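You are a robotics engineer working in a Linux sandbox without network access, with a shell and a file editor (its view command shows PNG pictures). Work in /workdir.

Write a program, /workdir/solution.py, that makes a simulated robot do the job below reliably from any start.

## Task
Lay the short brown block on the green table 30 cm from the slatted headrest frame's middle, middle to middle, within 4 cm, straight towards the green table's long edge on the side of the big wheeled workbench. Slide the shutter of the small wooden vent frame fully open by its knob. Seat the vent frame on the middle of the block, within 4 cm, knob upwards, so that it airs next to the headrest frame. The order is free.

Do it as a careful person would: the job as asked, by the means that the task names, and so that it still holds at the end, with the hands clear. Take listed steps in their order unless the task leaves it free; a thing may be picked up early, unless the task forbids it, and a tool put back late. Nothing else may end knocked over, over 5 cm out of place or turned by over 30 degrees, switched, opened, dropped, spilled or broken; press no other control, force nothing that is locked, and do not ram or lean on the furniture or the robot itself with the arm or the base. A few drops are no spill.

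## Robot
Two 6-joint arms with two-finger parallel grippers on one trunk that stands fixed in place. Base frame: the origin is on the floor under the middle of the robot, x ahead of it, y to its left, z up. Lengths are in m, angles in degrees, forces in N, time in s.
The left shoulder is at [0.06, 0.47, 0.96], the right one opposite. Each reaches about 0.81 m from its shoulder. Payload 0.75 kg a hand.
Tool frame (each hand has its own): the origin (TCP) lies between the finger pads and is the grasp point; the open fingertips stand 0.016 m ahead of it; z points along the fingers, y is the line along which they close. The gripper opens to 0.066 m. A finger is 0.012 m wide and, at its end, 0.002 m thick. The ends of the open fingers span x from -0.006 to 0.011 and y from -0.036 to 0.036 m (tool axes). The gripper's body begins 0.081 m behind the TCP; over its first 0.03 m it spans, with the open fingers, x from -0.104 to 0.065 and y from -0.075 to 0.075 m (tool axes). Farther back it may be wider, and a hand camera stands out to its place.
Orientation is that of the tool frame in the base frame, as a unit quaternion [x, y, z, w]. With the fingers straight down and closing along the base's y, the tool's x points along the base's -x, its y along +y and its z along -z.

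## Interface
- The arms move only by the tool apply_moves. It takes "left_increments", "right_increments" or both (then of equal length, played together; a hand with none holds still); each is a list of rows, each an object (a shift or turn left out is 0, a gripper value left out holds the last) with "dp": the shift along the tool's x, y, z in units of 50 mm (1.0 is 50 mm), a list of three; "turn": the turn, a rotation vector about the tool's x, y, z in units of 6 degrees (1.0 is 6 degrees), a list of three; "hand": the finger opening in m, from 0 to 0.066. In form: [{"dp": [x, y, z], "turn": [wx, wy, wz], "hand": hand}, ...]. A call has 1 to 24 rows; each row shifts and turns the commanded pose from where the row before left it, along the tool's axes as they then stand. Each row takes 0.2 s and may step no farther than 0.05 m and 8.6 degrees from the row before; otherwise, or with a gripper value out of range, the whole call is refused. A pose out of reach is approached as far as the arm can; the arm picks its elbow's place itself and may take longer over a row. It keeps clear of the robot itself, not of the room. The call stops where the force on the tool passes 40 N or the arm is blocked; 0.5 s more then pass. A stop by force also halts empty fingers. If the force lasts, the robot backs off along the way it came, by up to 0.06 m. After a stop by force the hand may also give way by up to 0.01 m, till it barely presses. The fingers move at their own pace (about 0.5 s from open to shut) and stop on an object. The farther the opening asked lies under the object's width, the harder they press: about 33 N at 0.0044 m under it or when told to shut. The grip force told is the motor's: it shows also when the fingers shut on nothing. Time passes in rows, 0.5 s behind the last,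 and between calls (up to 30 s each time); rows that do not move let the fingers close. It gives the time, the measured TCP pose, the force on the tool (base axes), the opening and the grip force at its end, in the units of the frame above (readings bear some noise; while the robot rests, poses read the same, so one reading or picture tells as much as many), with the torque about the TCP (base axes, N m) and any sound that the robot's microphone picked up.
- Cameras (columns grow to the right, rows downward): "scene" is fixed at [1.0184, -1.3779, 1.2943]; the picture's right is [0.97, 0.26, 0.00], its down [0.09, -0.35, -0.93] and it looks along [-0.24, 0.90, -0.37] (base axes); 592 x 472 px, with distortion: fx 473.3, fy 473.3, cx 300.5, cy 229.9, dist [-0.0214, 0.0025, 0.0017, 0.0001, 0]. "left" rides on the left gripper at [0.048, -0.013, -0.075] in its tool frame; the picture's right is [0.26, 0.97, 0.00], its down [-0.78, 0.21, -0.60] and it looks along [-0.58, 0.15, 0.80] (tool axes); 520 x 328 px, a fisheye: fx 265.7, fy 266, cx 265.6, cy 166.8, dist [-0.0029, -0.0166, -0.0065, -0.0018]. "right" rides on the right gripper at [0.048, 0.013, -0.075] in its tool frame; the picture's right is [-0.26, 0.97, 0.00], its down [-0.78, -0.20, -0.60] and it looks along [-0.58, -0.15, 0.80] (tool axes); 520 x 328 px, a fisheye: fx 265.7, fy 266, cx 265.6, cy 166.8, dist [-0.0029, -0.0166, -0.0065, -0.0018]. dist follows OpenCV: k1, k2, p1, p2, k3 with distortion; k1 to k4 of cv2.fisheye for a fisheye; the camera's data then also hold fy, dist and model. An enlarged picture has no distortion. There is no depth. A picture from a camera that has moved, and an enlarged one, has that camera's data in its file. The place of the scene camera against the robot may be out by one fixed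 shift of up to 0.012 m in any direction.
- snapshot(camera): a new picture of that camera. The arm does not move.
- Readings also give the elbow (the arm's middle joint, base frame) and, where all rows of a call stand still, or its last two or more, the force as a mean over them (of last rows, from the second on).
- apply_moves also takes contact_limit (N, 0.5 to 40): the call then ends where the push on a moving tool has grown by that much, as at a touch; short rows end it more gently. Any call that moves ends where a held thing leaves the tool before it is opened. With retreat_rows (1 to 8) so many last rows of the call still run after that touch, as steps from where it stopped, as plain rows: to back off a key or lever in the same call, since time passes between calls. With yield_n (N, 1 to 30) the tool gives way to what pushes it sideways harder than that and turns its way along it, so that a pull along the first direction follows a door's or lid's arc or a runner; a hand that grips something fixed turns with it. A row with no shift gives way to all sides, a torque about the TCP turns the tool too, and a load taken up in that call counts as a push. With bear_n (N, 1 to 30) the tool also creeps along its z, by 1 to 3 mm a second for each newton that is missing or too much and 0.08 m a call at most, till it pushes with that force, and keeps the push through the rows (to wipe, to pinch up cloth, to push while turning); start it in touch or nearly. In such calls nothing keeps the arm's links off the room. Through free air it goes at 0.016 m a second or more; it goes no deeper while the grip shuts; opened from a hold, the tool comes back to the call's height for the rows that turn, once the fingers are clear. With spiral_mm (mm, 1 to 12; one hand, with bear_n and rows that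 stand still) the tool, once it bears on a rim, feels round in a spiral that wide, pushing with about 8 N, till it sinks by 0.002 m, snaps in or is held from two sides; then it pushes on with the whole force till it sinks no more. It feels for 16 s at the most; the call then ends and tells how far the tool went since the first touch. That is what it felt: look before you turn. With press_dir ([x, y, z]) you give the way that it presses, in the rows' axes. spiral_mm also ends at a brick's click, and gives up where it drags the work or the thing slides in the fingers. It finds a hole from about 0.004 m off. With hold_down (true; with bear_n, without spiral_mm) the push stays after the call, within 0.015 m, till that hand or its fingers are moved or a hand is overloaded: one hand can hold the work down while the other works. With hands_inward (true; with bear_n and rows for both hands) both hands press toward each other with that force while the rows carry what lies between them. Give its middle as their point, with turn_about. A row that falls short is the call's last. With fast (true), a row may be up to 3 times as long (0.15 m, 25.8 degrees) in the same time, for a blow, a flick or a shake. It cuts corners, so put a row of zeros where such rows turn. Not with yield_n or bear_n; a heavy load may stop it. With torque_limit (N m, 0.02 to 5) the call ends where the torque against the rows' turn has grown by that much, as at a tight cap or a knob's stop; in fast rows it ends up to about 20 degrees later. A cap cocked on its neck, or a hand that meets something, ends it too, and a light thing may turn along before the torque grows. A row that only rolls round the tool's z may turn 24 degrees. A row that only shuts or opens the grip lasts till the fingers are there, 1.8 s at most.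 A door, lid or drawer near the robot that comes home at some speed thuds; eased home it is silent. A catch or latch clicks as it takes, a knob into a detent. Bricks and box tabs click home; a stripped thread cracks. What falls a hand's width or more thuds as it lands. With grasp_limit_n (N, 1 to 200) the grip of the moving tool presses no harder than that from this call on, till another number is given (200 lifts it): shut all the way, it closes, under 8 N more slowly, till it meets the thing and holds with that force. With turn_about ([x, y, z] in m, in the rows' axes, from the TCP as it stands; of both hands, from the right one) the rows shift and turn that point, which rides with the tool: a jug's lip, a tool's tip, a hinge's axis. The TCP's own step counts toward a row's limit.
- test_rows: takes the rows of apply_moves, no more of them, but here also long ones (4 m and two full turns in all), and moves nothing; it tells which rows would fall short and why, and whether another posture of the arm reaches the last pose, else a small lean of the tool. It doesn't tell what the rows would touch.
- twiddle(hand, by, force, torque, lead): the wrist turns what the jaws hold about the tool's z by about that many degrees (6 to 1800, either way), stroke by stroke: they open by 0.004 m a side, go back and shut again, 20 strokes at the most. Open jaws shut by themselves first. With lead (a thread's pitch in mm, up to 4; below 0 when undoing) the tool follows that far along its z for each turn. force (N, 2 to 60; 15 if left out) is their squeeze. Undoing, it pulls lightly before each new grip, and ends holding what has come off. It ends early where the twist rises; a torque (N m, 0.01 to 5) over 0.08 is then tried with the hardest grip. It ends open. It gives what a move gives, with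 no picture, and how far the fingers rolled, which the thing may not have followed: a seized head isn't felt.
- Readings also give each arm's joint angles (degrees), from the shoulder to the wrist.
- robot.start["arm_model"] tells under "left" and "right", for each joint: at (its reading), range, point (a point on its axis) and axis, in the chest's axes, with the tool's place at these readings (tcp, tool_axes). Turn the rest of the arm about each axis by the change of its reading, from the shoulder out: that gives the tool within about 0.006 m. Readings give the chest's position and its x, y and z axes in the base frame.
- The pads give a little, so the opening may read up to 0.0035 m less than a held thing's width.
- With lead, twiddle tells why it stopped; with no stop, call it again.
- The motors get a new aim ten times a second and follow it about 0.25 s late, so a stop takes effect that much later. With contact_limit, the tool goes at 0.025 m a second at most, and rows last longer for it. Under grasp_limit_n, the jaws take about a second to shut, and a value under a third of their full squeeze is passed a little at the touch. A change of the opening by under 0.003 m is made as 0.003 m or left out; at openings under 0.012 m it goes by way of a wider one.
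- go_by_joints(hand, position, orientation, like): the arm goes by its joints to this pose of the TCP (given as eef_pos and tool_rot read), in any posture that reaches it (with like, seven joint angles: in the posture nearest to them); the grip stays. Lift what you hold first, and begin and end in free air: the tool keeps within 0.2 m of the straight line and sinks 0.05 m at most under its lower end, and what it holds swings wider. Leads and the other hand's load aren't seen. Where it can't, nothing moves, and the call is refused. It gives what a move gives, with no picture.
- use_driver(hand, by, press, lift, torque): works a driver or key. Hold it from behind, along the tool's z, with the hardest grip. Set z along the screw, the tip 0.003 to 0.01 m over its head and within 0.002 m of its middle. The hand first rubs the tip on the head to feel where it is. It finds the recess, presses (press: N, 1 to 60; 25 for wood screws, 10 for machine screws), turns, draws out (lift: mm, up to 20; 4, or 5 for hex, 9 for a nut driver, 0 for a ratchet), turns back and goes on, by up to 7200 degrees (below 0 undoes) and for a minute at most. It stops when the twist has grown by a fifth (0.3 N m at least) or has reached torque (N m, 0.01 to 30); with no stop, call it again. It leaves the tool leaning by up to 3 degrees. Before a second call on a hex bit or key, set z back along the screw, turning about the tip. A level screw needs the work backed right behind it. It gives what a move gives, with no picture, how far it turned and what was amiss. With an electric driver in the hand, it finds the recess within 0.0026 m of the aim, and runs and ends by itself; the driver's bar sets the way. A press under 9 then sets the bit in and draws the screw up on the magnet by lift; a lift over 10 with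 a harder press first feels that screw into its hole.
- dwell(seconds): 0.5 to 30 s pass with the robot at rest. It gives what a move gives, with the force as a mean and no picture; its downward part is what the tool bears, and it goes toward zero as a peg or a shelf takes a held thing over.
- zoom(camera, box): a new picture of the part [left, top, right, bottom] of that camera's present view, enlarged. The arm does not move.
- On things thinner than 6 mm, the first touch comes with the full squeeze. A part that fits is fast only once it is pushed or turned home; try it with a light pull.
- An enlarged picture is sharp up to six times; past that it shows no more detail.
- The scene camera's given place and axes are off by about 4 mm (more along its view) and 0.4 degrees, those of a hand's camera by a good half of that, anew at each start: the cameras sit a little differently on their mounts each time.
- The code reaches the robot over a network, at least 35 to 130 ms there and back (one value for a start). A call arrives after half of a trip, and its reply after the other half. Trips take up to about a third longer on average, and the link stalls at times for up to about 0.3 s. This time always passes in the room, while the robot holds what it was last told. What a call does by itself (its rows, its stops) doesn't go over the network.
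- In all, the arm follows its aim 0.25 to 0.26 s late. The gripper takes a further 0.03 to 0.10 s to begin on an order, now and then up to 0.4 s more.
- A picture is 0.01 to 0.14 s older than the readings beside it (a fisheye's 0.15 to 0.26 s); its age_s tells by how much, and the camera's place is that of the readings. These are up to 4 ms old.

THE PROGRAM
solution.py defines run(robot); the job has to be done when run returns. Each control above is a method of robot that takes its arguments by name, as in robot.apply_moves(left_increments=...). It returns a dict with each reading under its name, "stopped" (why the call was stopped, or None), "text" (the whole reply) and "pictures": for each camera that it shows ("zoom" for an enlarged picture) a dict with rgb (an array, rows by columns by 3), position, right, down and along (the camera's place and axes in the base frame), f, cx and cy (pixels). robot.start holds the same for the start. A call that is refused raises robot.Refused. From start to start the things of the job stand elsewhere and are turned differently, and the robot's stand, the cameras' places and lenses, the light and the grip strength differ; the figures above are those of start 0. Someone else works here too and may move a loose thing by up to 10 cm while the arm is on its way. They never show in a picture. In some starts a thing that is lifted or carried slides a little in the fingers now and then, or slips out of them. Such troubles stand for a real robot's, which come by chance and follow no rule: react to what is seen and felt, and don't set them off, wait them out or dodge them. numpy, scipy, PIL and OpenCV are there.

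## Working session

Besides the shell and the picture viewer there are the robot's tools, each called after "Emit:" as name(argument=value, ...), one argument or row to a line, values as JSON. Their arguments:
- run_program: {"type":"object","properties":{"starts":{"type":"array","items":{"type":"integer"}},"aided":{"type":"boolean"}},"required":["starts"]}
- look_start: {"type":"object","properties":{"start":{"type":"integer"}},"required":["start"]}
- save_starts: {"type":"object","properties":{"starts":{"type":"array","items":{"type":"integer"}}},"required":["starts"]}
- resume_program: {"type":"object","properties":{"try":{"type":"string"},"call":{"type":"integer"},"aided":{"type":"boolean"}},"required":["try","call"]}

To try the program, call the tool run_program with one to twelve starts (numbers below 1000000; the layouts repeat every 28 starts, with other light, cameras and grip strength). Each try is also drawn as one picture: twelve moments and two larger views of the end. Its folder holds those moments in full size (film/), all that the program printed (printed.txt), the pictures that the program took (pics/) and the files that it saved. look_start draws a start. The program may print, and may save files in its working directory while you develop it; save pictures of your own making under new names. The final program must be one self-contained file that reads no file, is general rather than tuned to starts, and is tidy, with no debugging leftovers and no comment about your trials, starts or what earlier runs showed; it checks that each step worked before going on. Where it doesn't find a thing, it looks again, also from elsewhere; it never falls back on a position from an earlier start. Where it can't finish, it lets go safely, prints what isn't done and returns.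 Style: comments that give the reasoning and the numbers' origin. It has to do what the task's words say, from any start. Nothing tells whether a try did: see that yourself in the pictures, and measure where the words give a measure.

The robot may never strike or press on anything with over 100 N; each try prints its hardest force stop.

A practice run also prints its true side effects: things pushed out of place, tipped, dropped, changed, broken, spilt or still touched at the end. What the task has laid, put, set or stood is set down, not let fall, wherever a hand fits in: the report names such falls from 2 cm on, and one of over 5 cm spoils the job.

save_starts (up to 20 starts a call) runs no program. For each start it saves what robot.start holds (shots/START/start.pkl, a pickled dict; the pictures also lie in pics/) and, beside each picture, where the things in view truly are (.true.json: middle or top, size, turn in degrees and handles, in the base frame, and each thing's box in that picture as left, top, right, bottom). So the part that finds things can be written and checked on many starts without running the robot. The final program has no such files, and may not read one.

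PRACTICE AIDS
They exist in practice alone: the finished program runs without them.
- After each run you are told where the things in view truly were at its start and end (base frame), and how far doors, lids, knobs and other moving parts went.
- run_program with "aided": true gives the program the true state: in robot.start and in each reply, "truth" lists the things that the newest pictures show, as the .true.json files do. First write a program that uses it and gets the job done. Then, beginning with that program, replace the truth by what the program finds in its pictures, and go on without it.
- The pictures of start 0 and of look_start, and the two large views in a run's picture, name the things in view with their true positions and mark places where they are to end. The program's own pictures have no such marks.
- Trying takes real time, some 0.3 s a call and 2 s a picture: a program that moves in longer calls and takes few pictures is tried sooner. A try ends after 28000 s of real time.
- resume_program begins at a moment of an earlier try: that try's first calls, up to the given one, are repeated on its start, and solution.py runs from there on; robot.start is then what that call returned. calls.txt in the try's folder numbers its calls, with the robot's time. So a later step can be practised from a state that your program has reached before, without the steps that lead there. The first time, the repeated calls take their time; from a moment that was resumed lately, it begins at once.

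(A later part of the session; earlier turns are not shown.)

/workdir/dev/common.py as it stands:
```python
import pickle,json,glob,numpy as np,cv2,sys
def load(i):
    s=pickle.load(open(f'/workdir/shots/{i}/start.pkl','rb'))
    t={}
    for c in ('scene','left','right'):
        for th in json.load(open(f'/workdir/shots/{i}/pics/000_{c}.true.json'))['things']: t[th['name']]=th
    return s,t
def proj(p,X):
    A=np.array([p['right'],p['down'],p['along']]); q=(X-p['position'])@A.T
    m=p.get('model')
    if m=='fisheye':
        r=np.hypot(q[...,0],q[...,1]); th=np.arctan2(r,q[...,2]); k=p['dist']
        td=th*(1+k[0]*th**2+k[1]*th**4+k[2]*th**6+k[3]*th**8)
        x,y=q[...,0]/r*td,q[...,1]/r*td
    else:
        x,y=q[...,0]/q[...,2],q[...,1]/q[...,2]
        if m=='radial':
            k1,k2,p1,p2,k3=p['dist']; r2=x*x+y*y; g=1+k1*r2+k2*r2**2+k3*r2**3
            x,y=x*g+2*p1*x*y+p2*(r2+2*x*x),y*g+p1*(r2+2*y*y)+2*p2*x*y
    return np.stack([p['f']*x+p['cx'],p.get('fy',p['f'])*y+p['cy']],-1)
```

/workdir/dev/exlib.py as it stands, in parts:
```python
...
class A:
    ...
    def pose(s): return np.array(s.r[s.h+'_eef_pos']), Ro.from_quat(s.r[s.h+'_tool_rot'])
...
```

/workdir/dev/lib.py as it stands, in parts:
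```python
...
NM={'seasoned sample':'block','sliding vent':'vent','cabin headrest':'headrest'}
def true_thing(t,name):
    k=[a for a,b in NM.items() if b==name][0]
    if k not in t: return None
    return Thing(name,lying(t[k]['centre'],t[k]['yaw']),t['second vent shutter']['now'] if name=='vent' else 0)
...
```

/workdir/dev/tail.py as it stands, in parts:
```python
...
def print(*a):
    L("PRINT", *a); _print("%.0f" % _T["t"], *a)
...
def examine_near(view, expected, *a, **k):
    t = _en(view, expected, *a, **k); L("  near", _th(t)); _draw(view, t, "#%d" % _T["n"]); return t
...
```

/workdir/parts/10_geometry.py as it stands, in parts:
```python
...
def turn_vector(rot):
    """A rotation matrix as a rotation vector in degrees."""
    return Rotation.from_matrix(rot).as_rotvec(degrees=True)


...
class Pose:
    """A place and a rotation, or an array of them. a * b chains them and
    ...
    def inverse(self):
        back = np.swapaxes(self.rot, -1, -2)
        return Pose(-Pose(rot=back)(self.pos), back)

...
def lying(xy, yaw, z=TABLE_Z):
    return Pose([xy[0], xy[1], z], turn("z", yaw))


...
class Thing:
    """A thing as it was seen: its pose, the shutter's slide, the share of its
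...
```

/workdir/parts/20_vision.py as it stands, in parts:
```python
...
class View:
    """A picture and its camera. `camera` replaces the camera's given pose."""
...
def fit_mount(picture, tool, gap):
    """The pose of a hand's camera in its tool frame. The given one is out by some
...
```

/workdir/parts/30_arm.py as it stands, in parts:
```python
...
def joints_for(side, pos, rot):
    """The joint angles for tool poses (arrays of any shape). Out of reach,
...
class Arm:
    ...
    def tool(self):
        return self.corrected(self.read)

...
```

Emit:
run_program(
  starts=[0],
  aided=true,
)

```text
start 0: the program ran to its end; ended at 156 s after 117 calls; force stops 0; side effects: none; picture: runs/010_start0/film.png
truly, at the start (base frame, m): seasoned sample middle [0.603, -0.086, 0.712], turned -101.0 degrees; green steel table top [0.874, -0.225, 0.7], turned 180.0 degrees; second vent shutter middle [0.443, 0.12, 0.719], slid to 0.0 (shut 0.0, open 0.115); sliding vent middle [0.387, 0.137, 0.714], turned 164.0 degrees; cabin headrest middle [0.393, -0.456, 0.722], turned 180.0 degrees
truly, at the end (base frame, m): seasoned sample middle [0.396, -0.151, 0.712], turned -87.0 degrees; green steel table top [0.874, -0.225, 0.7], turned 180.0 degrees; second vent shutter middle [0.379, -0.107, 0.744], slid to 0.1071 (shut 0.0, open 0.115); sliding vent middle [0.395, -0.154, 0.739], turned 110.0 degrees
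truly, parts that move: second vent shutter slides from 0 (shut) to 115 (open) mm: 0 at the start, 0 to 115 on the way, 107.1 at the end
goal [ 0.4093 -0.1489  0.7   ] table 0.2 boards 2.5
6 Dragging the block with the right hand.
42 Carrying the block with the right hand.
75 Opening the shutter with the left hand.
111 Carrying the vent with the left hand.
155 Trouble: no way of going on is within reach.
155 Not done: open the shutter.
calls 117 cpu 38
```

View /workdir/runs/010_start0/film.png

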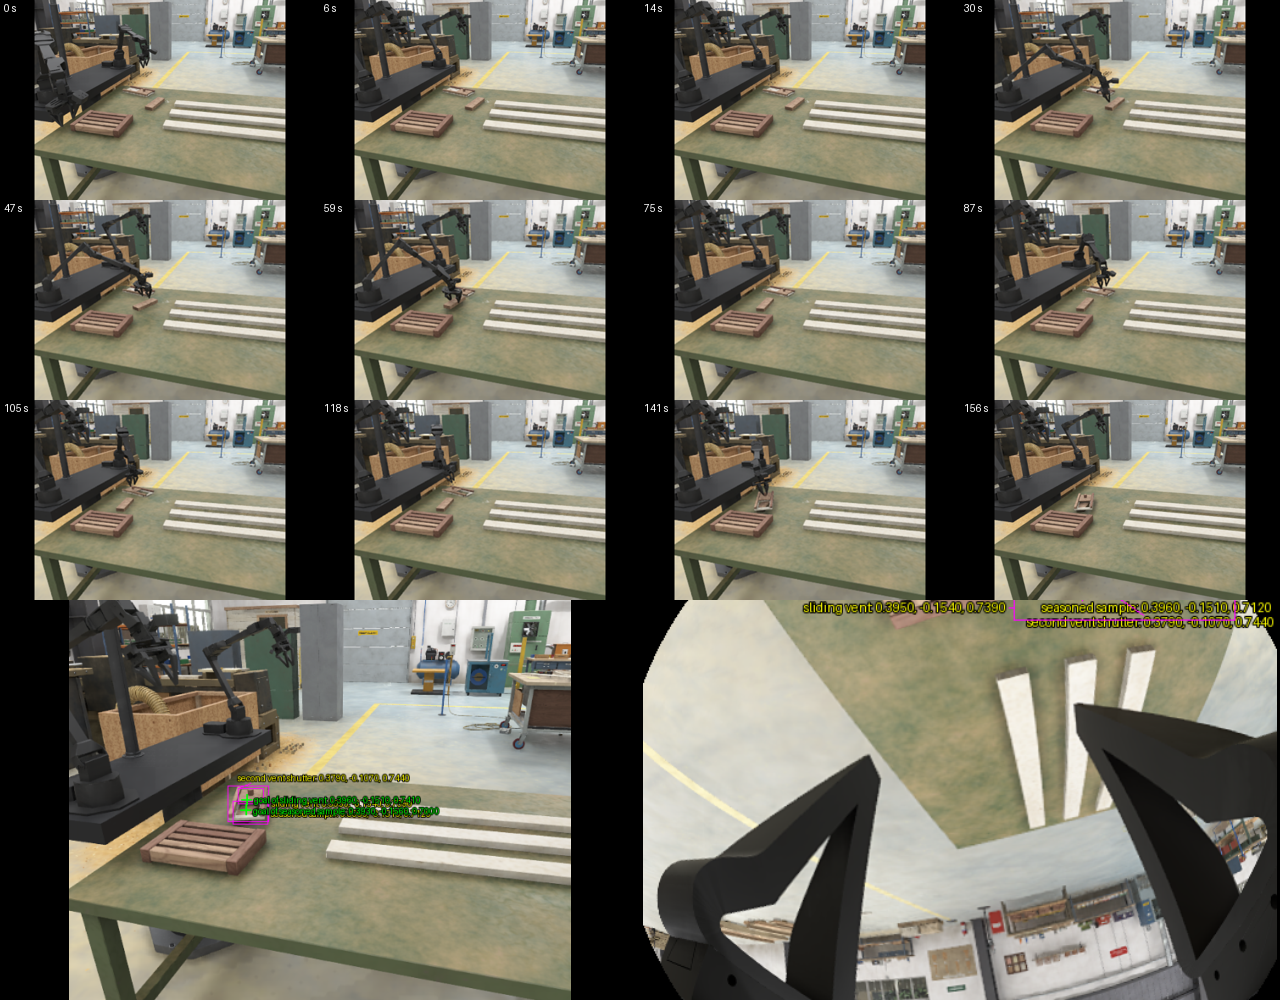

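```bash
cd /workdir && cut -c1-230 runs/010_start0/dev.log | grep -v "snapshot\|zoom\|  near"
```

```text
   2.9    #1 l 11 rows [0.354, 0.4738, 1.1748] F [10.9, -0.5, 9.3] gap 0.0659  
   5.9    #2 r 12 rows [0.3531, -0.4686, 1.1794] F [11.7, -2.5, 10.3] gap 0.0659  
   5.9 scene_fit headrest headrest [ 0.4104 -0.449   0.7002] yaw 0.2 tilt 0.4 slide 0.0000 sup 0.92 shown 0.99 TRUE [0.393, -0.456, 0.722] yaw 180.0 tilt 0 
   5.9 scene_fit vent vent [0.4027 0.1494 0.6976] yaw 163.7 tilt 0.6 slide -0.0005 sup 1.00 shown 1.00 TRUE [0.387, 0.137, 0.714] yaw 164.0 tilt 0 0.0
   5.9 scene_fit block block [ 0.6208 -0.0785  0.7013] yaw 78.9 tilt 0.3 slide 0.0000 sup 1.00 shown 1.00 TRUE [0.603, -0.086, 0.712] yaw -101.0 tilt 0 
   5.9 scene_fit headrest headrest [ 0.4104 -0.4489  0.6999] yaw 0.2 tilt 0.4 slide 0.0000 sup 0.93 shown 0.99 TRUE [0.393, -0.456, 0.722] yaw 180.0 tilt 0 
   5.9 scene_fit vent vent [0.4022 0.1506 0.697 ] yaw 163.7 tilt 0.6 slide -0.0004 sup 1.00 shown 1.00 TRUE [0.387, 0.137, 0.714] yaw 164.0 tilt 0 0.0
   5.9 scene_fit block block [ 0.6209 -0.0787  0.7013] yaw 78.9 tilt 0.3 slide 0.0000 sup 1.00 shown 1.00 TRUE [0.603, -0.086, 0.712] yaw -101.0 tilt 0 
   5.9 PRINT Dragging the block with the right hand.
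   5.9 PLAN r tilt 20 x -81 yaw -60 via 0 dyaw 0 to [ 0.5291 -0.0985  0.7   ] q [[31.0, 59.0, 56.0, -6.0, 45.0, 16.0], [35.0, 44.0, 89.0, -11.0, 28.0, 25.0]]
  24.1    #13 r 16 rows [0.6048, -0.1696, 0.8422] F [-22.6, -14.1, 1.0] gap 0.0659  
  24.1 meet True twist [-0.  -0.1  2.6] offset [15.3  5.8  2.8] tool in thing [-83.7 -15.7 145. ] TRUE [0.603, -0.086, 0.712] yaw -101.0 tilt 0 
  25.5    #15 r 4 rows [0.5911, -0.1638, 0.801] F [4.3, 0.7, 4.2] gap 0.0659  
  25.5 settle True err [3.5 0.  0.4] [ 0.2 -0.4 -0.4] q [31. 50. 63. -6. 47. 14.]
  25.5 meet True twist [ 0.  -0.1  3.1] offset [17.1  3.9  0.8] tool in thing [-82.1  -3.2 101.8] TRUE [0.603, -0.086, 0.712] yaw -101.0 tilt 0 
  26.8    #17 r 3 rows [0.5855, -0.1625, 0.7804] F [5.6, 2.6, 4.7] gap 0.0659  
  26.8 settle True err [-0.3 -0.5 -0.2] [-0.2  0.1  0.2] q [32. 52. 64. -6. 45. 13.]
  26.8 meet True twist [-0.3 -0.2  3.1] offset [18.5  3.  -0.1] tool in thing [-82.5   1.   80.3] TRUE [0.603, -0.086, 0.712] yaw -101.0 tilt 0 
  27.9    #19 r 2 rows [0.5832, -0.1617, 0.7708] F [1.8, 0.4, 4.2] gap 0.0659  
  27.9 settle True err [-1.2 -0.6 -1.8] [-0.1  0.3 -0.2] q [32. 53. 64. -7. 44. 15.]
  27.9 meet True twist [-0.4 -0.2  2.9] offset [18.8  3.  -0.7] tool in thing [-82.2   3.   70.1] TRUE [0.603, -0.086, 0.712] yaw -101.0 tilt 0 
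  29.6    #21 r 3 rows [0.5828, -0.1623, 0.7691] F [-9.2, -6.0, 3.6] gap 0.0  
  31.1    #22 r 5 rows [0.5843, -0.1608, 0.7446] F [-14.9, -10.6, 6.3] gap 0.0  
  34.1    #23 r 12 rows [0.5, -0.1805, 0.7438] F [16.4, 9.7, -1.1] gap 0.0  
  35.3    #24 r 3 rows [0.5017, -0.182, 0.7444] F [1.6, 2.8, -5.4] gap 0.0  
  36.8    #25 r 5 rows [0.5003, -0.1858, 0.7737] F [10.8, 8.9, -9.0] gap 0.0  
  38.4    #26 r 5 rows [0.4995, -0.1795, 0.843] F [0.1, -0.4, -9.1] gap 0.0  
  41.7    #27 r 13 rows [0.3471, -0.4611, 1.1873] F [9.8, 0.4, 9.8] gap 0.0659  
  41.7 scene_fit headrest headrest [ 0.4103 -0.4488  0.6999] yaw 0.2 tilt 0.4 slide 0.0000 sup 0.92 shown 0.99 TRUE [0.393, -0.456, 0.722] yaw 180.0 tilt 0 
  41.7 scene_fit vent vent [0.4022 0.1505 0.697 ] yaw 163.7 tilt 0.6 slide -0.0004 sup 0.99 shown 0.98 TRUE [0.387, 0.137, 0.714] yaw 164.0 tilt 0 0.0
  41.7 scene_fit block block [ 0.557  -0.1077  0.7004] yaw 63.9 tilt 0.4 slide 0.0000 sup 1.00 shown 1.00 TRUE [0.54, -0.116, 0.712] yaw -116.0 tilt 0 
  41.7 PRINT Carrying the block with the right hand.
  41.7 PLAN r tilt 22 x 1 yaw -0 via 0 dyaw 30 to [ 0.4093 -0.1488  0.7   ] q [[34.0, 57.0, 67.0, 17.0, 38.0, -45.0], [36.0, 40.0, 104.0, 39.0, 29.0, -94.0]]
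  46.0    #31 r 16 rows [0.5467, -0.1225, 0.8245] F [-15.1, -9.0, 3.2] gap 0.0659  
  46.0 meet True twist [-0.9 -0.8  2.8] offset [18.1  5.2  0.2] tool in thing [ -5.2 -11.3 124.7] TRUE [0.54, -0.116, 0.712] yaw -116.0 tilt 0 
  47.5    #33 r 4 rows [0.5413, -0.1133, 0.7825] F [5.6, 2.4, 5.2] gap 0.0659  
  47.5 settle True err [ 1.9 -1.6  0.2] [ 0.  -0.1 -0.3] q [ 33.  50.  68.  14.  44. -41.]
  47.5 meet True twist [-0.9 -0.9  2.8] offset [20.  5.  1.] tool in thing [ 1.3 -4.2 83.5] TRUE [0.54, -0.116, 0.712] yaw -116.0 tilt 0 
  48.8    #35 r 3 rows [0.5393, -0.1126, 0.7584] F [4.8, 2.2, 4.8] gap 0.0659  
  48.8 settle True err [ 1.7 -1.1 -1.2] [-0.1 -0.1 -0. ] q [ 34.  52.  68.  14.  42. -42.]
  48.8 meet True twist [-0.9 -1.1  3. ] offset [19.6  2.9  1.2] tool in thing [-0.9 -2.7 59.6] TRUE [0.54, -0.116, 0.712] yaw -116.0 tilt 0 
  49.8    #37 r 2 rows [0.5368, -0.1107, 0.7489] F [-16.5, -12.6, 4.8] gap 0.0659  
  49.8 settle True err [-1.1 -1.3 -1.5] [-0.2  0.2  0.2] q [ 34.  53.  68.  14.  41. -42.]
  49.8 meet True twist [-0.9 -1.1  3.1] offset [19.5  3.4  1. ] tool in thing [ 0.   0.8 49.9] TRUE [0.54, -0.116, 0.712] yaw -116.0 tilt 0 
  51.6    #39 r 5 rows [0.5367, -0.1099, 0.7213] F [-16.3, -12.0, 7.5] gap 0.0659  
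  52.9    #40 r 3 rows [0.5377, -0.1094, 0.7216] F [-12.6, -9.2, 7.7] gap 0.0594  
  54.1    #41 r 3 rows [0.5349, -0.1119, 0.7265] F [16.5, 12.5, -11.4] gap 0.0594  
  55.2    #42 r 3 rows [0.5363, -0.1091, 0.739] F [10.6, 7.5, -11.0] gap 0.0594  
  55.2 settle True err [-1.8  0.8 -0.6] [0.1 0.4 0.2] q [ 34.  55.  67.  15.  41. -43.]
  55.2 held  [10.   0.1 20. ] -> block [ 0.5548 -0.1071  0.7177] yaw 64.3 tilt 0.4 slide 0.0000 sup 1.00 shown 1.00 TRUE [0.539, -0.115, 0.73] yaw -116.0 tilt 0 
  55.2 settle True err [-2.2  0.3 -0.3] [0.4 0.1 0.4] q [ 34.  55.  67.  15.  41. -43.]
  57.5    #44 r 8 rows [0.468, -0.1311, 0.7412] F [16.7, 10.5, -9.9] gap 0.0594  
  57.5 settle True err [ 3.8 -1.3  1.9] [ 0.1 -1.  -0.7] q [ 35.  44.  88.  24.  33. -65.]
  57.5 held  [ 9.2  0.  20.4] -> block [ 0.4875 -0.1287  0.7199] yaw 78.1 tilt 0.7 slide 0.0000 sup 1.00 shown 1.00 TRUE [0.471, -0.136, 0.733] yaw -102.0 tilt 1 
  58.6    #46 r 2 rows [0.4628, -0.1304, 0.7402] F [2.4, 2.6, -2.2] gap 0.0594  
  58.6 settle True err [-1.1  0.3  0.9] [0.2 0.2 0.2] q [ 35.  44.  89.  25.  34. -66.]
  60.8    #47 r 8 rows [0.3932, -0.1519, 0.7407] F [13.2, 8.7, -11.6] gap 0.0594  
  60.8 settle True err [ 3.5 -0.7  1.4] [-0.1 -0.3 -0.3] q [ 37.  37. 104.  34.  30. -88.]
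  60.8 held  [ 9.1  0.1 20.3] -> block [ 0.4128 -0.1495  0.7195] yaw 93.6 tilt 0.3 slide 0.0000 sup 1.00 shown 1.00 TRUE [0.397, -0.157, 0.732] yaw -87.0 tilt 1 
  60.8 settle True err [ 3.4 -0.7  1.5] [-0.  -0.3 -0.2] q [ 37.  37. 104.  34.  30. -88.]
  62.2    #49 r 4 rows [0.3915, -0.1487, 0.7338] F [4.0, 2.3, 2.9] gap 0.0594  
  63.2    #50 r 2 rows [0.3903, -0.1489, 0.7288] F [-9.2, -7.6, 6.1] gap 0.0594  
  64.1    #51 r 2 rows [0.3908, -0.1484, 0.7231] F [-9.6, -8.9, 6.8] gap 0.0594  
  65.1    #52 r 2 rows [0.3916, -0.1473, 0.7214] F [-11.2, -8.4, 10.9] gap 0.0594  
  66.2    #53 r 3 rows [0.3917, -0.1463, 0.7219] F [12.5, 7.7, -9.1] gap 0.0594  
  67.6    #54 r 3 rows [0.3922, -0.146, 0.7227] F [12.8, 7.4, -8.9] gap 0.0659  
  69.3    #55 r 6 rows [0.3906, -0.143, 0.7587] F [11.6, 8.1, -10.6] gap 0.0659  
  71.2    #56 r 5 rows [0.3886, -0.1465, 0.8223] F [-3.5, -0.9, -10.1] gap 0.0659  
  75.1    #57 r 17 rows [0.3452, -0.4605, 1.1872] F [1.4, 0.7, -8.6] gap 0.0659  
  75.1 scene_fit headrest headrest [ 0.4104 -0.449   0.7   ] yaw 0.2 tilt 0.4 slide 0.0000 sup 0.91 shown 0.99 TRUE [0.393, -0.456, 0.722] yaw 180.0 tilt 0 
  75.1 scene_fit vent vent [0.4022 0.1506 0.697 ] yaw 163.7 tilt 0.6 slide -0.0004 sup 1.00 shown 1.00 TRUE [0.387, 0.137, 0.714] yaw 164.0 tilt 0 0.0
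  75.1 scene_fit block block [ 0.413  -0.1441  0.699 ] yaw 92.9 tilt 0.2 slide 0.0000 sup 1.00 shown 1.00 TRUE [0.396, -0.151, 0.712] yaw -87.0 tilt 0 
  75.1 PRINT Opening the shutter with the left hand.
  75.1 PLAN l tilt 0 x -3 yaw 180 via 0 dyaw 0 to [0.277  0.1871 0.7   ] q [[-42.0, 49.0, 76.0, 0.0, 55.0, -25.0], [-50.0, 33.0, 109.0, 0.0, 37.0, -34.0]]
  79.0    #61 l 14 rows [0.4357, 0.1223, 0.854] F [-11.5, 11.9, 2.5] gap 0.0659  
  79.0 meet True twist [-2.6 -0.9  2.7] offset [20.  18.1 -0.1] tool in thing [  3.8  -5.3 153.9] TRUE [0.387, 0.137, 0.714] yaw 164.0 tilt 0 0.0
  81.8    #63 l 4 rows [0.4408, 0.1156, 0.8007] F [-12.2, 10.2, 3.4] gap 0.0659  
  81.8 settle True err [ 0.   0.3 -0.4] [ 0.  -0.   0.3] q [-42.  44.  73.  -3.  63. -27.]
  81.8 meet True twist [-3.  -1.1  3.1] offset [17.4 16.2 -1.4] tool in thing [-1.2  2.3 99.3] TRUE [0.387, 0.137, 0.714] yaw 164.0 tilt 0 0.0
  84.5    #65 l 3 rows [0.4426, 0.1172, 0.7786] F [-2.3, 1.9, 4.7] gap 0.0659  
  84.5 settle True err [-0.6 -0.1 -1.8] [ 0.4 -0.1 -0.1] q [-42.  46.  73.  -3.  61. -27.]
  84.5 meet True twist [-3.4 -1.2  3.2] offset [16.7 14.9 -1.5] tool in thing [-2.2  1.7 77.1] TRUE [0.387, 0.137, 0.714] yaw 164.0 tilt 0 0.0
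  87.0    #67 l 2 rows [0.4446, 0.1178, 0.773] F [-0.4, -0.8, 4.7] gap 0.0659  
  87.0 settle True err [ 0.8 -0.8  1.5] [-0.4 -0.3  0.4] q [-41.  46.  74.  -4.  59. -26.]
  87.0 meet True twist [-3.7 -1.3  3.3] offset [16.5 14.8 -1.5] tool in thing [-3.9  0.7 71.5] TRUE [0.387, 0.137, 0.714] yaw 164.0 tilt 0 0.0
  89.9    #69 l 3 rows [0.444, 0.1189, 0.7704] F [-10.3, 8.3, 2.8] gap 0.0499  
  91.7    #70 l 6 rows [0.4443, 0.118, 0.7421] F [-13.6, 10.7, 5.5] gap 0.0499  
  93.0    #71 l 3 rows [0.4448, 0.1178, 0.742] F [-14.9, 12.4, 4.5] gap 0.0208  
  94.4    #72 l 4 rows [0.4498, 0.1136, 0.7416] F [-8.4, 7.5, 18.5] gap 0.0208  
  98.4    #73 l 17 rows [0.3399, 0.1476, 0.7413] F [13.2, -7.4, 10.7] gap 0.021  
  99.3    #74 l 2 rows [0.3347, 0.1482, 0.7414] F [14.0, -9.6, 9.1] gap 0.021  
 100.3    #75 l 2 rows [0.3279, 0.1497, 0.7414] F [14.1, -9.7, 9.3] gap 0.021  
 101.5    #76 l 3 rows [0.3295, 0.15, 0.7422] F [-5.6, 4.9, -4.3] gap 0.021  
 103.2    #77 l 3 rows [0.3305, 0.1498, 0.7426] F [-0.9, 0.9, -2.5] gap 0.0499  
 105.0    #78 l 6 rows [0.3305, 0.1522, 0.7712] F [-1.0, 0.4, -9.3] gap 0.0499  
 106.5    #79 l 5 rows [0.3298, 0.1496, 0.8428] F [1.1, -2.0, -9.1] gap 0.0499  
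 110.9    #80 l 19 rows [0.3483, 0.4714, 1.1776] F [3.6, -0.7, -6.8] gap 0.0659  
 110.9 scene_fit headrest headrest [ 0.4104 -0.4489  0.7   ] yaw 0.2 tilt 0.4 slide 0.0000 sup 0.92 shown 0.99 TRUE [0.393, -0.456, 0.722] yaw 180.0 tilt 0 
 110.9 scene_fit vent vent [0.3963 0.1486 0.6972] yaw 160.7 tilt 0.5 slide 0.1130 sup 0.99 shown 0.97 TRUE [0.381, 0.135, 0.714] yaw 161.0 tilt 0 0.1139
 110.9 scene_fit block block [ 0.4128 -0.1437  0.6988] yaw 92.9 tilt 0.2 slide 0.0000 sup 1.00 shown 1.00 TRUE [0.396, -0.151, 0.712] yaw -87.0 tilt 0 
 110.9 PRINT Carrying the vent with the left hand.
 110.9 PLAN l tilt 30 x -1 yaw -150 via 0 dyaw -53 to [ 0.4141 -0.1476  0.725 ] q [[-62.0, 33.0, 117.0, 59.0, 31.0, -127.0], [-63.0, 60.0, 52.0, 10.0, 40.0, -29.0]]
 116.6    #84 l 23 rows [0.3278, 0.1399, 0.8595] F [0.3, 0.1, 5.6] gap 0.0659  
 116.6 meet True twist [-1.3 -3.   4.3] offset [23.6 -0.9  5.1] tool in thing [-13.4  23.9 164.6] TRUE [0.381, 0.135, 0.714] yaw 161.0 tilt 0 0.1139
 118.3    #86 l 5 rows [0.3249, 0.168, 0.7999] F [-0.9, 1.5, 4.0] gap 0.0659  
 118.3 settle True err [1.3 1.  1.1] [-0.1 -0.3 -0.3] q [ -61.   23.  119.   46.   37. -113.]
 118.3 meet True twist [-0.3 -3.2  4.8] offset [19.1  2.5  3.6] tool in thing [  0.7  -3.4 103.5] TRUE [0.381, 0.135, 0.714] yaw 161.0 tilt 0 0.1139
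 119.6    #88 l 3 rows [0.3249, 0.166, 0.7785] F [-4.7, 9.0, 5.6] gap 0.0659  
 119.6 settle True err [-0.2  1.3  0.3] [0.1 0.  0.1] q [ -61.   27.  117.   47.   36. -115.]
 119.6 meet True twist [ 0.1 -3.2  4.9] offset [18.6  4.   2.6] tool in thing [ 1.  -2.8 81.1] TRUE [0.381, 0.135, 0.714] yaw 161.0 tilt 0 0.1139
 122.1    #90 l 2 rows [0.3251, 0.1633, 0.7699] F [-4.8, 8.4, 7.1] gap 0.0659  
 122.1 settle True err [-0.4  0.1 -0.4] [-0.1  0.1 -0.1] q [ -61.   29.  116.   47.   36. -116.]
 122.1 meet True twist [ 0.4 -3.   4.8] offset [19.1  4.4  2.8] tool in thing [-0.4 -0.8 72.7] TRUE [0.381, 0.135, 0.714] yaw 161.0 tilt 0 0.1139
 124.9    #92 l 3 rows [0.3257, 0.1618, 0.7702] F [-1.6, 3.0, 5.8] gap 0.0499  
 126.7    #93 l 6 rows [0.3261, 0.1609, 0.7416] F [-5.2, 9.3, 6.0] gap 0.0499  
 128.0    #94 l 3 rows [0.3261, 0.1603, 0.7417] F [-2.5, 5.0, 6.5] gap 0.0208  
 129.6    #95 l 5 rows [0.3222, 0.1674, 0.7753] F [6.2, -11.0, -12.8] gap 0.0208  
 130.6    #96 l 2 rows [0.3246, 0.1625, 0.7842] F [0.6, -2.7, -12.4] gap 0.0208  
 130.6 settle True err [-0.4 -0.3  0.2] [0.4 0.4 0. ] q [ -62.   27.  116.   44.   38. -113.]
 130.6 held  [-20.2 -27.2  62. ] -> vent [0.3961 0.1495 0.743 ] yaw 161.4 tilt 0.6 slide 0.1134 sup 0.99 shown 0.97 TRUE [0.381, 0.137, 0.757] yaw 161.0 tilt 0 0.1138
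 130.6 settle True err [-0.3 -0.2  0.3] [0.5 0.2 0.7] q [ -62.   27.  116.   44.   38. -113.]
 132.8    #98 l 7 rows [0.3356, 0.0974, 0.7904] F [-5.6, 12.3, 3.2] gap 0.0208  
 133.8    #99 l 2 rows [0.336, 0.0995, 0.7857] F [-3.0, 5.6, 3.0] gap 0.0208  
 133.8 settle True err [ 1.1 -0.6  1.8] [-0.4 -0.4  0. ] q [-63.  31. 106.  43.  36. -99.]
 133.8 held  [-20.1 -27.2  62. ] -> vent [0.4021 0.0737 0.7452] yaw 147.6 tilt 0.4 slide 0.1134 sup 0.99 shown 0.97 TRUE [0.385, 0.062, 0.758] yaw 148.0 tilt 0 0.1138
 133.8 settle True err [ 1.1 -0.7  1.9] [-0.3 -0.3  0. ] q [-63.  31. 106.  43.  36. -99.]
 135.9    #101 l 7 rows [0.3456, 0.0386, 0.7809] F [-6.1, 13.2, 4.0] gap 0.0208  
 135.9 settle True err [-1.9  2.6 -2.9] [ 0.4  0.1 -0.3] q [-64.  38.  95.  36.  35. -79.]
 135.9 held  [-20.1 -27.2  61.8] -> vent [0.4029 0.0032 0.7399] yaw 134.0 tilt 0.3 slide 0.1134 sup 0.99 shown 0.97 TRUE [0.384, -0.007, 0.751] yaw 135.0 tilt 2 0.1138
 137.0    #103 l 2 rows [0.3479, 0.0353, 0.7834] F [-6.1, 14.6, 2.0] gap 0.0208  
 137.0 settle True err [ 0.5 -0.5 -0.3] [0.3 0.1 0.1] q [-64.  38.  93.  35.  36. -79.]
 139.0    #104 l 7 rows [0.3613, -0.0308, 0.7834] F [-8.2, 17.1, 2.3] gap 0.0208  
 139.0 settle True err [-0.7 -0.4 -0.3] [-0.  -0.1 -0.1] q [-64.  46.  77.  26.  37. -57.]
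 139.0 held  [-20.  -27.5  61.4] -> vent [ 0.4085 -0.0741  0.7431] yaw 120.6 tilt 0.3 slide 0.1134 sup 0.99 shown 0.97 TRUE [0.39, -0.082, 0.751] yaw 122.0 tilt 3 0.1138
 139.0 settle True err [-0.7 -0.1 -0. ] [-0.2  0.1 -0.4] q [-64.  46.  77.  26.  37. -57.]
 141.1    #106 l 7 rows [0.378, -0.0998, 0.7822] F [-11.4, 24.2, 2.5] gap 0.0208  
 141.1 settle True err [-0.  -0.3 -1.2] [ 0.3  0.3 -0.5] q [-64.  59.  52.  13.  46. -33.]
 141.1 held  [-20.  -27.3  61.9] -> vent [ 0.4137 -0.1479  0.741 ] yaw 107.6 tilt 0.5 slide 0.1134 sup 0.99 shown 0.97 TRUE [0.395, -0.154, 0.747] yaw 110.0 tilt 4 0.1138
 141.1 settle True err [ 0.  -0.6 -1.5] [ 0.5  0.2 -0.2] q [-64.  59.  52.  13.  46. -33.]
 142.4    #108 l 3 rows [0.379, -0.101, 0.7755] F [2.3, -4.1, 5.1] gap 0.0208  
 143.4    #109 l 2 rows [0.3793, -0.1006, 0.7716] F [-10.6, 20.4, 6.8] gap 0.0208  
 144.4    #110 l 2 rows [0.3803, -0.1028, 0.7717] F [-10.5, 19.2, 8.2] gap 0.0208  
 145.5    #111 l 3 rows [0.3806, -0.1037, 0.7719] F [4.8, -11.2, -5.5] gap 0.0208  
 146.9    #112 l 3 rows [0.3805, -0.1039, 0.7721] F [4.5, -11.0, -5.5] gap 0.0498  
 148.4    #113 l 5 rows [0.3796, -0.1024, 0.7973] F [4.4, -9.5, -8.3] gap 0.0498  
 150.0    #114 l 5 rows [0.3791, -0.1038, 0.8694] F [0.8, 0.0, -8.6] gap 0.0498  
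 155.4    #115 l 24 rows [0.3462, 0.4693, 1.1851] F [11.0, 1.4, 9.0] gap 0.0658  
 155.4 scene_fit headrest headrest [ 0.4105 -0.4491  0.7001] yaw 0.2 tilt 0.4 slide 0.0000 sup 0.92 shown 0.99 TRUE [0.393, -0.456, 0.722] yaw 180.0 tilt 0 
 155.4 scene_fit vent vent [ 0.4108 -0.1442  0.7232] yaw 109.4 tilt 0.2 slide 0.1067 sup 0.99 shown 0.60 TRUE [0.395, -0.154, 0.739] yaw 110.0 tilt 0 0.1071
 155.4 PRINT Trouble: no way of going on is within reach.
 155.4 PRINT Not done: open the shutter.
```

```bash
cd /workdir/dev && sed -n 80,100p collect_old.py; cat > t6.py <<'EOF'
from lib import *
out=[]
for i in (0,4,5,8,13,20):
    d=pickle.load(open(f'/workdir/runs/009_start{i}/log.pkl','rb'))
    if isinstance(d,dict): print(d.keys()); 
    break
print(type(d),len(d))
EOF
python3 t6.py; sed -n 1,40p t2.py
```

```text
        a.go(a.p+[0,0,0.05]); a.go(*home)
    pickle.dump(dict(data=data,truth=t,lag=lag,start=robot.start),open('log.pkl','wb'))
dict_keys(['data', 'truth', 'lag', 'start'])
<class 'dict'> 4
from lib import *
def toolpose(s,h): return Pose(s[h+'_eef_pos'],Rotation.from_quat(s[h+'_tool_rot']).as_matrix())
ims=[]; out=[]
for i in (0,4,5,8,13,20):
    d=pickle.load(open(f'../runs/009_start{i}/log.pkl','rb')); s=d['start']
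    M={h:fit_mount(s['pictures'][h],toolpose(s,h),s[h+'_finger_gap']) for h in ('left','right')}
    for x in d['data']:
        if x['kind']!='hand': continue
        h=x['h']; tool=Pose(x['read'][0],x['read'][1].as_matrix())
        M2=fit_mount(x['pic'],tool,0.066)
        n=NM[x['name']]; T=true_thing(d['truth'],n); v=View(x['pic'],tool*M[h])
        if i==0 and n=='block': T=Thing('block',lying((0.629,-0.019),-103))
        m=rough_matches(v,n,T.pose.pos,0.04,T.pose.yaw+np.arange(-12,13,4)+1)
        f=fit(v,m[0][1],tool.pos,4,0.008)
        true=T.pose*f.pose.inverse()*tool
        print(i,h[0],n[:5],'dM',((M2.pos-M[h].pos)*1e3).round(1),'rough %.2f'%m[0][0],'tool err',((true.pos-tool.pos)*1000).round(1),turn_vector(tool.rot.T@true.rot).round(1),'slide %.1f sup %.2f %.2f'%(f.slide*1000,f.support,f.shown),x['q'].round(0))
        if i in (4,13) and n!='block' : ims.append(draw(v,[f]))
sheet(ims,3,'../view/a.png')
```

```bash
cd /workdir/dev && cat > t6.py <<'EOF'
from lib import *
def toolpose(s,h): return Pose(s[h+'_eef_pos'],Rotation.from_quat(s[h+'_tool_rot']).as_matrix())
out=[]
for i in (0,4,5,8,13,20):
    d=pickle.load(open(f'../runs/009_start{i}/log.pkl','rb')); s=d['start']
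    M={h:fit_mount(s['pictures'][h],toolpose(s,h),s[h+'_finger_gap']) for h in ('left','right')}
    for x in d['data']:
        if x['kind']!='hand': continue
        h=x['h']; tool=Pose(x['read'][0],x['read'][1].as_matrix())
        n=NM[x['name']]; T=true_thing(d['truth'],n); v=View(x['pic'],tool*M[h])
        if i==0 and n=='block': T=Thing('block',lying((0.629,-0.019),-103))
        f=examine_near(v,T,0.05,[],tool.pos,4)
        if f.support<0.9: continue
        true=T.pose*f.pose.inverse()*tool
        q=joints_for(h,tool.pos,tool.rot); qt=joints_for(h,true.pos,true.rot)
        out.append((i,h,n,tool.pos,tool.rot,true.pos,true.rot))
        print(i,h[0],n[:5],'q',q.round(0),'dq',(qt-q).round(1),'dp',((true.pos-tool.pos)*1e3).round(0),'tw',turn_vector(tool.rot.T@true.rot).round(1))
pickle.dump(out,open('toolerr.pkl','wb'))
EOF
python3 t6.py
```

```text
0 r block q [ 35.  41.  62.  -5.  63. -11.] dq [  4.   18.1 -33.8  -0.2  15.3   7. ] dp [21. 66. -2.] tw [-0.3 -0.7  4.2]
0 r block q [ 39.  36.  91. -19.  26.   7.] dq [  3.9  11.1 -21.6   1.5  11.7   5.4] dp [26. 64. -2.] tw [0.6 0.7 5. ]
0 r block q [38. 67. 30. -1. 80. 26.] dq [  0.4   9.7 -19.1   0.8   8.9   2.5] dp [ 6. 14. -2.] tw [-1.  -0.1  2.3]
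0 r block q [ 38.  47.  79. -19.  34.   3.] dq [-1.   0.1 -0.1  2.2  0.1  0.2] dp [ 3. -5. -1.] tw [-0.9  0.3  2.9]
0 l vent q [-43.   8. 113.  -2.  53.  -2.] dq [-1.8  0.3  0.4  4.9 -0.5 -1.6] dp [ 0.  2. -4.] tw [-3.7  0.1  3.2]
0 l vent q [-49.  18. 108.   4.  47. -24.] dq [-1.2  0.9 -1.   4.5  0.9 -0.7] dp [ 4. -0. -1.] tw [-3.2 -0.7  3.6]
0 l vent q [-51.  27. 102.   2.  48. -49.] dq [-1.3  0.8 -1.   4.7  1.1 -0.9] dp [ 3. -0. -2.] tw [-2.8 -2.1  3.5]
0 l vent q [-56.  24. 116.  19.  27. -58.] dq [-1.5  1.  -1.2  5.1  1.4 -1.3] dp [ 1. -5. -1.] tw [-1.9 -1.4  4.7]
0 l vent q [-36.  21. 129. -69.  16.  91.] dq [-1.8  0.6 -0.7  5.4  0.2 -1.8] dp [-9. -7. -4.] tw [1.  1.5 5. ]
0 r headr q [  3. -12. 127.  -2.  63.  16.] dq [-0.3  0.1  0.   1.6 -0.   1.4] dp [-0.  3. -1.] tw [-1.3  0.5  2.4]
4 r block q [39. 40. 64. -7. 57. 55.] dq [-1.1  0.2 -0.2  1.1  1.  -3.4] dp [ 3. -8. -2.] tw [ 0.5  1.2 -1.7]
4 r block q [ 41.  43.  73. -22.  42.  43.] dq [-1.1 -0.7  1.8  1.2 -1.  -3.1] dp [  1. -10.  -3.] tw [-0.3  0.8 -1.4]
4 r block q [33. 66. 33.  3. 72.  4.] dq [-0.8  2.3 -4.4  0.9  3.6 -2.6] dp [ 2. -5. -2.] tw [-0.7  1.5 -1.8]
4 r block q [35. 51. 70. -9. 37. 27.] dq [-0.9  0.9 -1.6  1.6  2.2 -3.7] dp [ 3. -6. -3.] tw [ 0.1  1.7 -1.5]
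4 r block q [ 35.  51.  70. -10.  35. -10.] dq [-1.1  1.  -1.9  3.1  2.3 -5. ] dp [ 4. -5. -3.] tw [-1.6  1.2 -1.4]
4 l vent q [-44. -11. 137.   2.  34. -40.] dq [-1.9 -2.2  1.9  0.1 -4.  -6.6] dp [ -6. -10.   7.] tw [ 3.5 -2.7 -4.8]
4 l vent q [-38.  10. 124.  -2.  31.  28.] dq [ 0.3 -2.2  2.6 -4.2 -4.7 -0.5] dp [-1. -4.  7.] tw [-0.3 -4.7 -4.6]
4 l vent q [-42.  22. 112.   5.  40. -44.] dq [-0.8 -1.6  2.4 -1.5 -4.8 -4.4] dp [ -4. -10.   3.] tw [ 3.6 -2.  -4.8]
4 l vent q [-40.  25. 109.   2.  44.   5.] dq [-0.9 -1.4  1.8 -1.3 -4.1 -4.3] dp [ -2. -10.   3.] tw [ 0.8 -3.7 -4.4]
4 l vent q [-38.  25. 113.  -0.  39.  -4.] dq [-0.4 -1.8  3.  -2.6 -5.6 -3. ] dp [-3. -8.  3.] tw [ 2.  -4.2 -4.7]
4 r headr q [ 40. -16. 134. -23.  44.  90.] dq [-1.4  1.1 -0.9  0.7  1.4 -3. ] dp [ 4. -7. -3.] tw [ 2.1  0.2 -1.3]
5 r block q [ 20.  24.  92.  20.  40. -78.] dq [-1.  -0.5  0.4  3.4 -0.   3.7] dp [ 1. -2.  5.] tw [ 0.  -1.9  7.1]
5 r block q [31. 47. 59. -5. 62. -8.] dq [-0.5  1.4 -3.3  2.4  3.4  4. ] dp [0. 2. 1.] tw [-2.2  1.3  5.7]
5 r block q [ 29.  48.  66.   0.  49. -11.] dq [-1.2  0.4 -1.5  3.3  2.1  3.2] dp [ 2. -3.  3.] tw [-2.4  0.6  6.5]
5 r block q [30. 59. 46. -1. 67. 19.] dq [-0.6  0.6 -1.6  2.4  2.   4. ] dp [-1.  0.  2.] tw [-1.6  1.6  5.6]
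5 r block q [ 28.  50.  75.   0.  29. -23.] dq [-1.7  0.  -0.5  4.7  1.2  1.8] dp [ 4. -8.  2.] tw [-1.8 -0.1  7.3]
5 l vent q [-56.  -5. 134.  22.  25. -54.] dq [-1.8 -0.6  0.1  2.2  1.  -6.7] dp [-7. -3.  3.] tw [-0.2 -0.4 -3.2]
5 l vent q [-43.  28.  92.  -1.  55.  19.] dq [ 0.2 -0.8  1.2 -1.2 -1.5 -1.6] dp [-1. -1.  2.] tw [ 0.5 -1.4 -2.5]
5 l vent q [-56.  26. 109.  22.  30. -89.] dq [ 0.5 -0.7  0.7 -2.4 -0.7 -0.1] dp [-1.  1.  2.] tw [ 0.6  1.1 -2.7]
5 l vent q [-41.  28. 103.  -4.  39.   9.] dq [ 0.1 -0.8  1.3 -0.8 -1.6 -2.1] dp [-1.  0.  2.] tw [ 0.2 -1.2 -2.8]
5 l vent q [-35.  25. 124. -72.  18.  89.] dq [ 0.5 -0.9  1.2 -1.1 -1.5 -1.6] dp [2. 8. 1.] tw [-1.6 -0.1 -3.2]
5 r headr q [ 19. -38. 150. -10.  40.  33.] dq [-1.6 -0.   0.3  4.2 -0.2  1.8] dp [-3.  2. -3.] tw [-1.5  1.3  6.4]
8 r block q [ 34.  -1. 132. -25.  20.  48.] dq [-0.3  0.6 -0.2 -1.3 -0.4 -4.9] dp [ 3. -1. -2.] tw [ 0.3 -0.3 -5.9]
8 r block q [ 28.  13. 125. -21.  16.   7.] dq [ 0.6  0.8 -0.9 -1.4  1.  -4.2] dp [ 1.  3. -2.] tw [ 0.3  0.7 -6.1]
8 r block q [ 32.  24. 116. -35.  21.  31.] dq [ 0.9  0.8 -0.6 -4.4  0.5 -0.7] dp [ 3.  4. -1.] tw [ 1.3 -0.5 -5.8]
8 r block q [28. 33. 97.  1. 38. 28.] dq [ 0.9  0.5 -0.4 -3.   0.3 -2.2] dp [-0.  1. -3.] tw [ 1.7 -0.4 -5.4]
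8 r block q [29. 41. 82. -0. 55. 11.] dq [ 0.1  0.2 -0.1 -1.7  0.  -4. ] dp [ 2. -3. -1.] tw [ 1.4 -0.1 -5.1]
8 l vent q [-51.  34.  72.   0.  67.   2.] dq [-0.2 -0.7  1.4  1.4 -2.2  2.6] dp [3. 1. 1.] tw [-1.4 -1.5  3.4]
8 l vent q [-55.  34.  81.   6.  53. -13.] dq [-1.6  0.7 -1.4  3.4 -0.2  0.6] dp [  0. -10.   2.] tw [-2.1 -1.5  4.1]
8 l vent q [-53.  44.  72.   4.  55.  -4.] dq [-1.6  0.9 -1.6  3.5 -0.3  0.5] dp [  0. -10.   1.] tw [-2.5 -1.3  4. ]
8 l vent q [-54.  35.  98.  19.  22.  -6.] dq [-1.9  0.5 -0.7  5.2 -0.8 -1.2] dp [ -5. -13.   2.] tw [-1.1 -1.6  5.3]
8 l vent q [-48.  39.  87. -12.  37.   7.] dq [-1.8  0.5 -0.8  4.2 -0.9 -0.5] dp [-2. -9. -1.] tw [-2.  -0.7  4.6]
8 r headr q [-19. -12. 128.   6.  49.   1.] dq [ 1.2  0.2 -0.4 -2.9  1.1 -2.6] dp [-2. -0. -1.] tw [ 1.9  1.1 -5.7]
13 r block q [33. 35. 69. -0. 73.  2.] dq [ 0.3 -1.4  2.5  0.9 -2.6  4.9] dp [-5.  4.  0.] tw [-1.  -1.4  4.8]
13 r block q [ 30.  41.  69.   1.  61. -22.] dq [ 0.5 -0.9  0.8  0.2 -0.7  5.8] dp [-3.  4.  4.] tw [ 0.  -0.8  5.4]
13 r block q [36. 36. 95. -9. 32. 40.] dq [-0.4 -0.6  1.2  0.9 -1.8  5. ] dp [-0. -1.  1.] tw [-1.  -0.5  6. ]
13 r block q [ 39.  36.  97. -33.  25.  61.] dq [-0.4 -0.4  0.9  0.3 -1.   5.6] dp [-1. -2.  0.] tw [-0.5  0.   6.1]
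13 r block q [ 31.  52.  60.   0.  67. -45.] dq [-0.6 -1.4  2.8  2.2 -3.   3.3] dp [-1.  0. -0.] tw [-0.3 -2.5  4.9]
13 l vent q [-43.  10. 110.  -9.  46.  67.] dq [-0.2 -1.1  1.3 -0.8 -1.6 -2.1] dp [-3. -1.  3.] tw [-1.  -1.1 -2.5]
13 l vent q [-38.  13. 122. -29.  21.  77.] dq [ 0.6 -0.3  0.4 -4.1 -0.4  1.9] dp [2. 0. 2.] tw [-0.3 -1.3 -2.5]
13 l vent q [-44.  25. 108.  -3.  35.  36.] dq [-0.1 -0.5  0.4 -0.8 -0.8 -1.8] dp [-1. -2.  2.] tw [-0.1 -1.  -2.4]
13 l vent q [-48.  34.  92.  -2.  51.  24.] dq [-0.2 -0.3  0.3 -0.5 -0.9 -2.3] dp [-1. -4.  2.] tw [-0.  -1.  -2.4]
13 l vent q [-41.  29. 112. -27.  20.  84.] dq [ 0.1 -0.5  0.8 -3.3 -1.1  0.6] dp [-0. -1.  2.] tw [-0.7 -1.  -2.6]
13 r headr q [ -5. -18. 134.   3.  46. -27.] dq [-0.5 -0.6  0.5  2.  -0.9  3.4] dp [1. 2. 1.] tw [-0.7 -1.5  5.3]
20 l block q [-27.  40.  61.  -3.  72.  49.] dq [ 0.5 -1.2  1.5 -2.2 -1.1  2.2] dp [-2. -1.  4.] tw [ 0.7 -2.1  0.9]
20 l block q [-35.  39.  79.  11.  49.   5.] dq [ 0.8 -0.8  1.2 -2.5 -1.3  2.3] dp [-1.  2.  1.] tw [ 1.7 -0.9 -0.1]
20 l block q [-21.  39.  89. -29.  28.  85.] dq [ 1.  -0.4  0.5 -3.2 -0.2  3. ] dp [3. 5. 4.] tw [-0.5 -1.2 -0.7]
20 l block q [-34.  46.  72.   6.  52.   9.] dq [ 0.9 -0.7  1.2 -2.7 -1.2  2.5] dp [-0.  2.  1.] tw [ 1.8 -1.1 -0. ]
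20 l block q [-28.  46.  73.  -6.  47.   5.] dq [ 0.9 -0.6  1.  -2.9 -1.1  2.9] dp [1. 2. 3.] tw [ 1.7 -1.   0. ]
20 l vent q [-20.  -3. 126. -15.  42.  74.] dq [ 2.3 -0.6  0.6 -4.8 -0.2  5.6] dp [2. 3. 3.] tw [-0.1 -2.7 -0.2]
20 l vent q [-24.  -0. 142. -31.  11.  79.] dq [ 1.2 -0.6  0.4 -3.4 -0.2  3.4] dp [2. 5. 3.] tw [-0.7 -0.5 -0.9]
20 l vent q [-37.  21. 113.   1.  43. -41.] dq [ 0.7 -0.3  0.2 -2.2 -0.3  2. ] dp [ 0. -0.  1.] tw [ 1.4  0.7 -0.4]
20 l vent q [-37.  21. 120.  -2.  36.  -8.] dq [ 1.  -0.4  0.4 -2.9 -0.5  2.8] dp [1. 0. 1.] tw [ 1.7 -0.4 -0.6]
20 r headr q [28. 16. 95. -5. 60. 51.] dq [-0.7  1.  -1.3  1.9  2.4  2.4] dp [-2. -1. -2.] tw [0.7 2.5 4. ]
```

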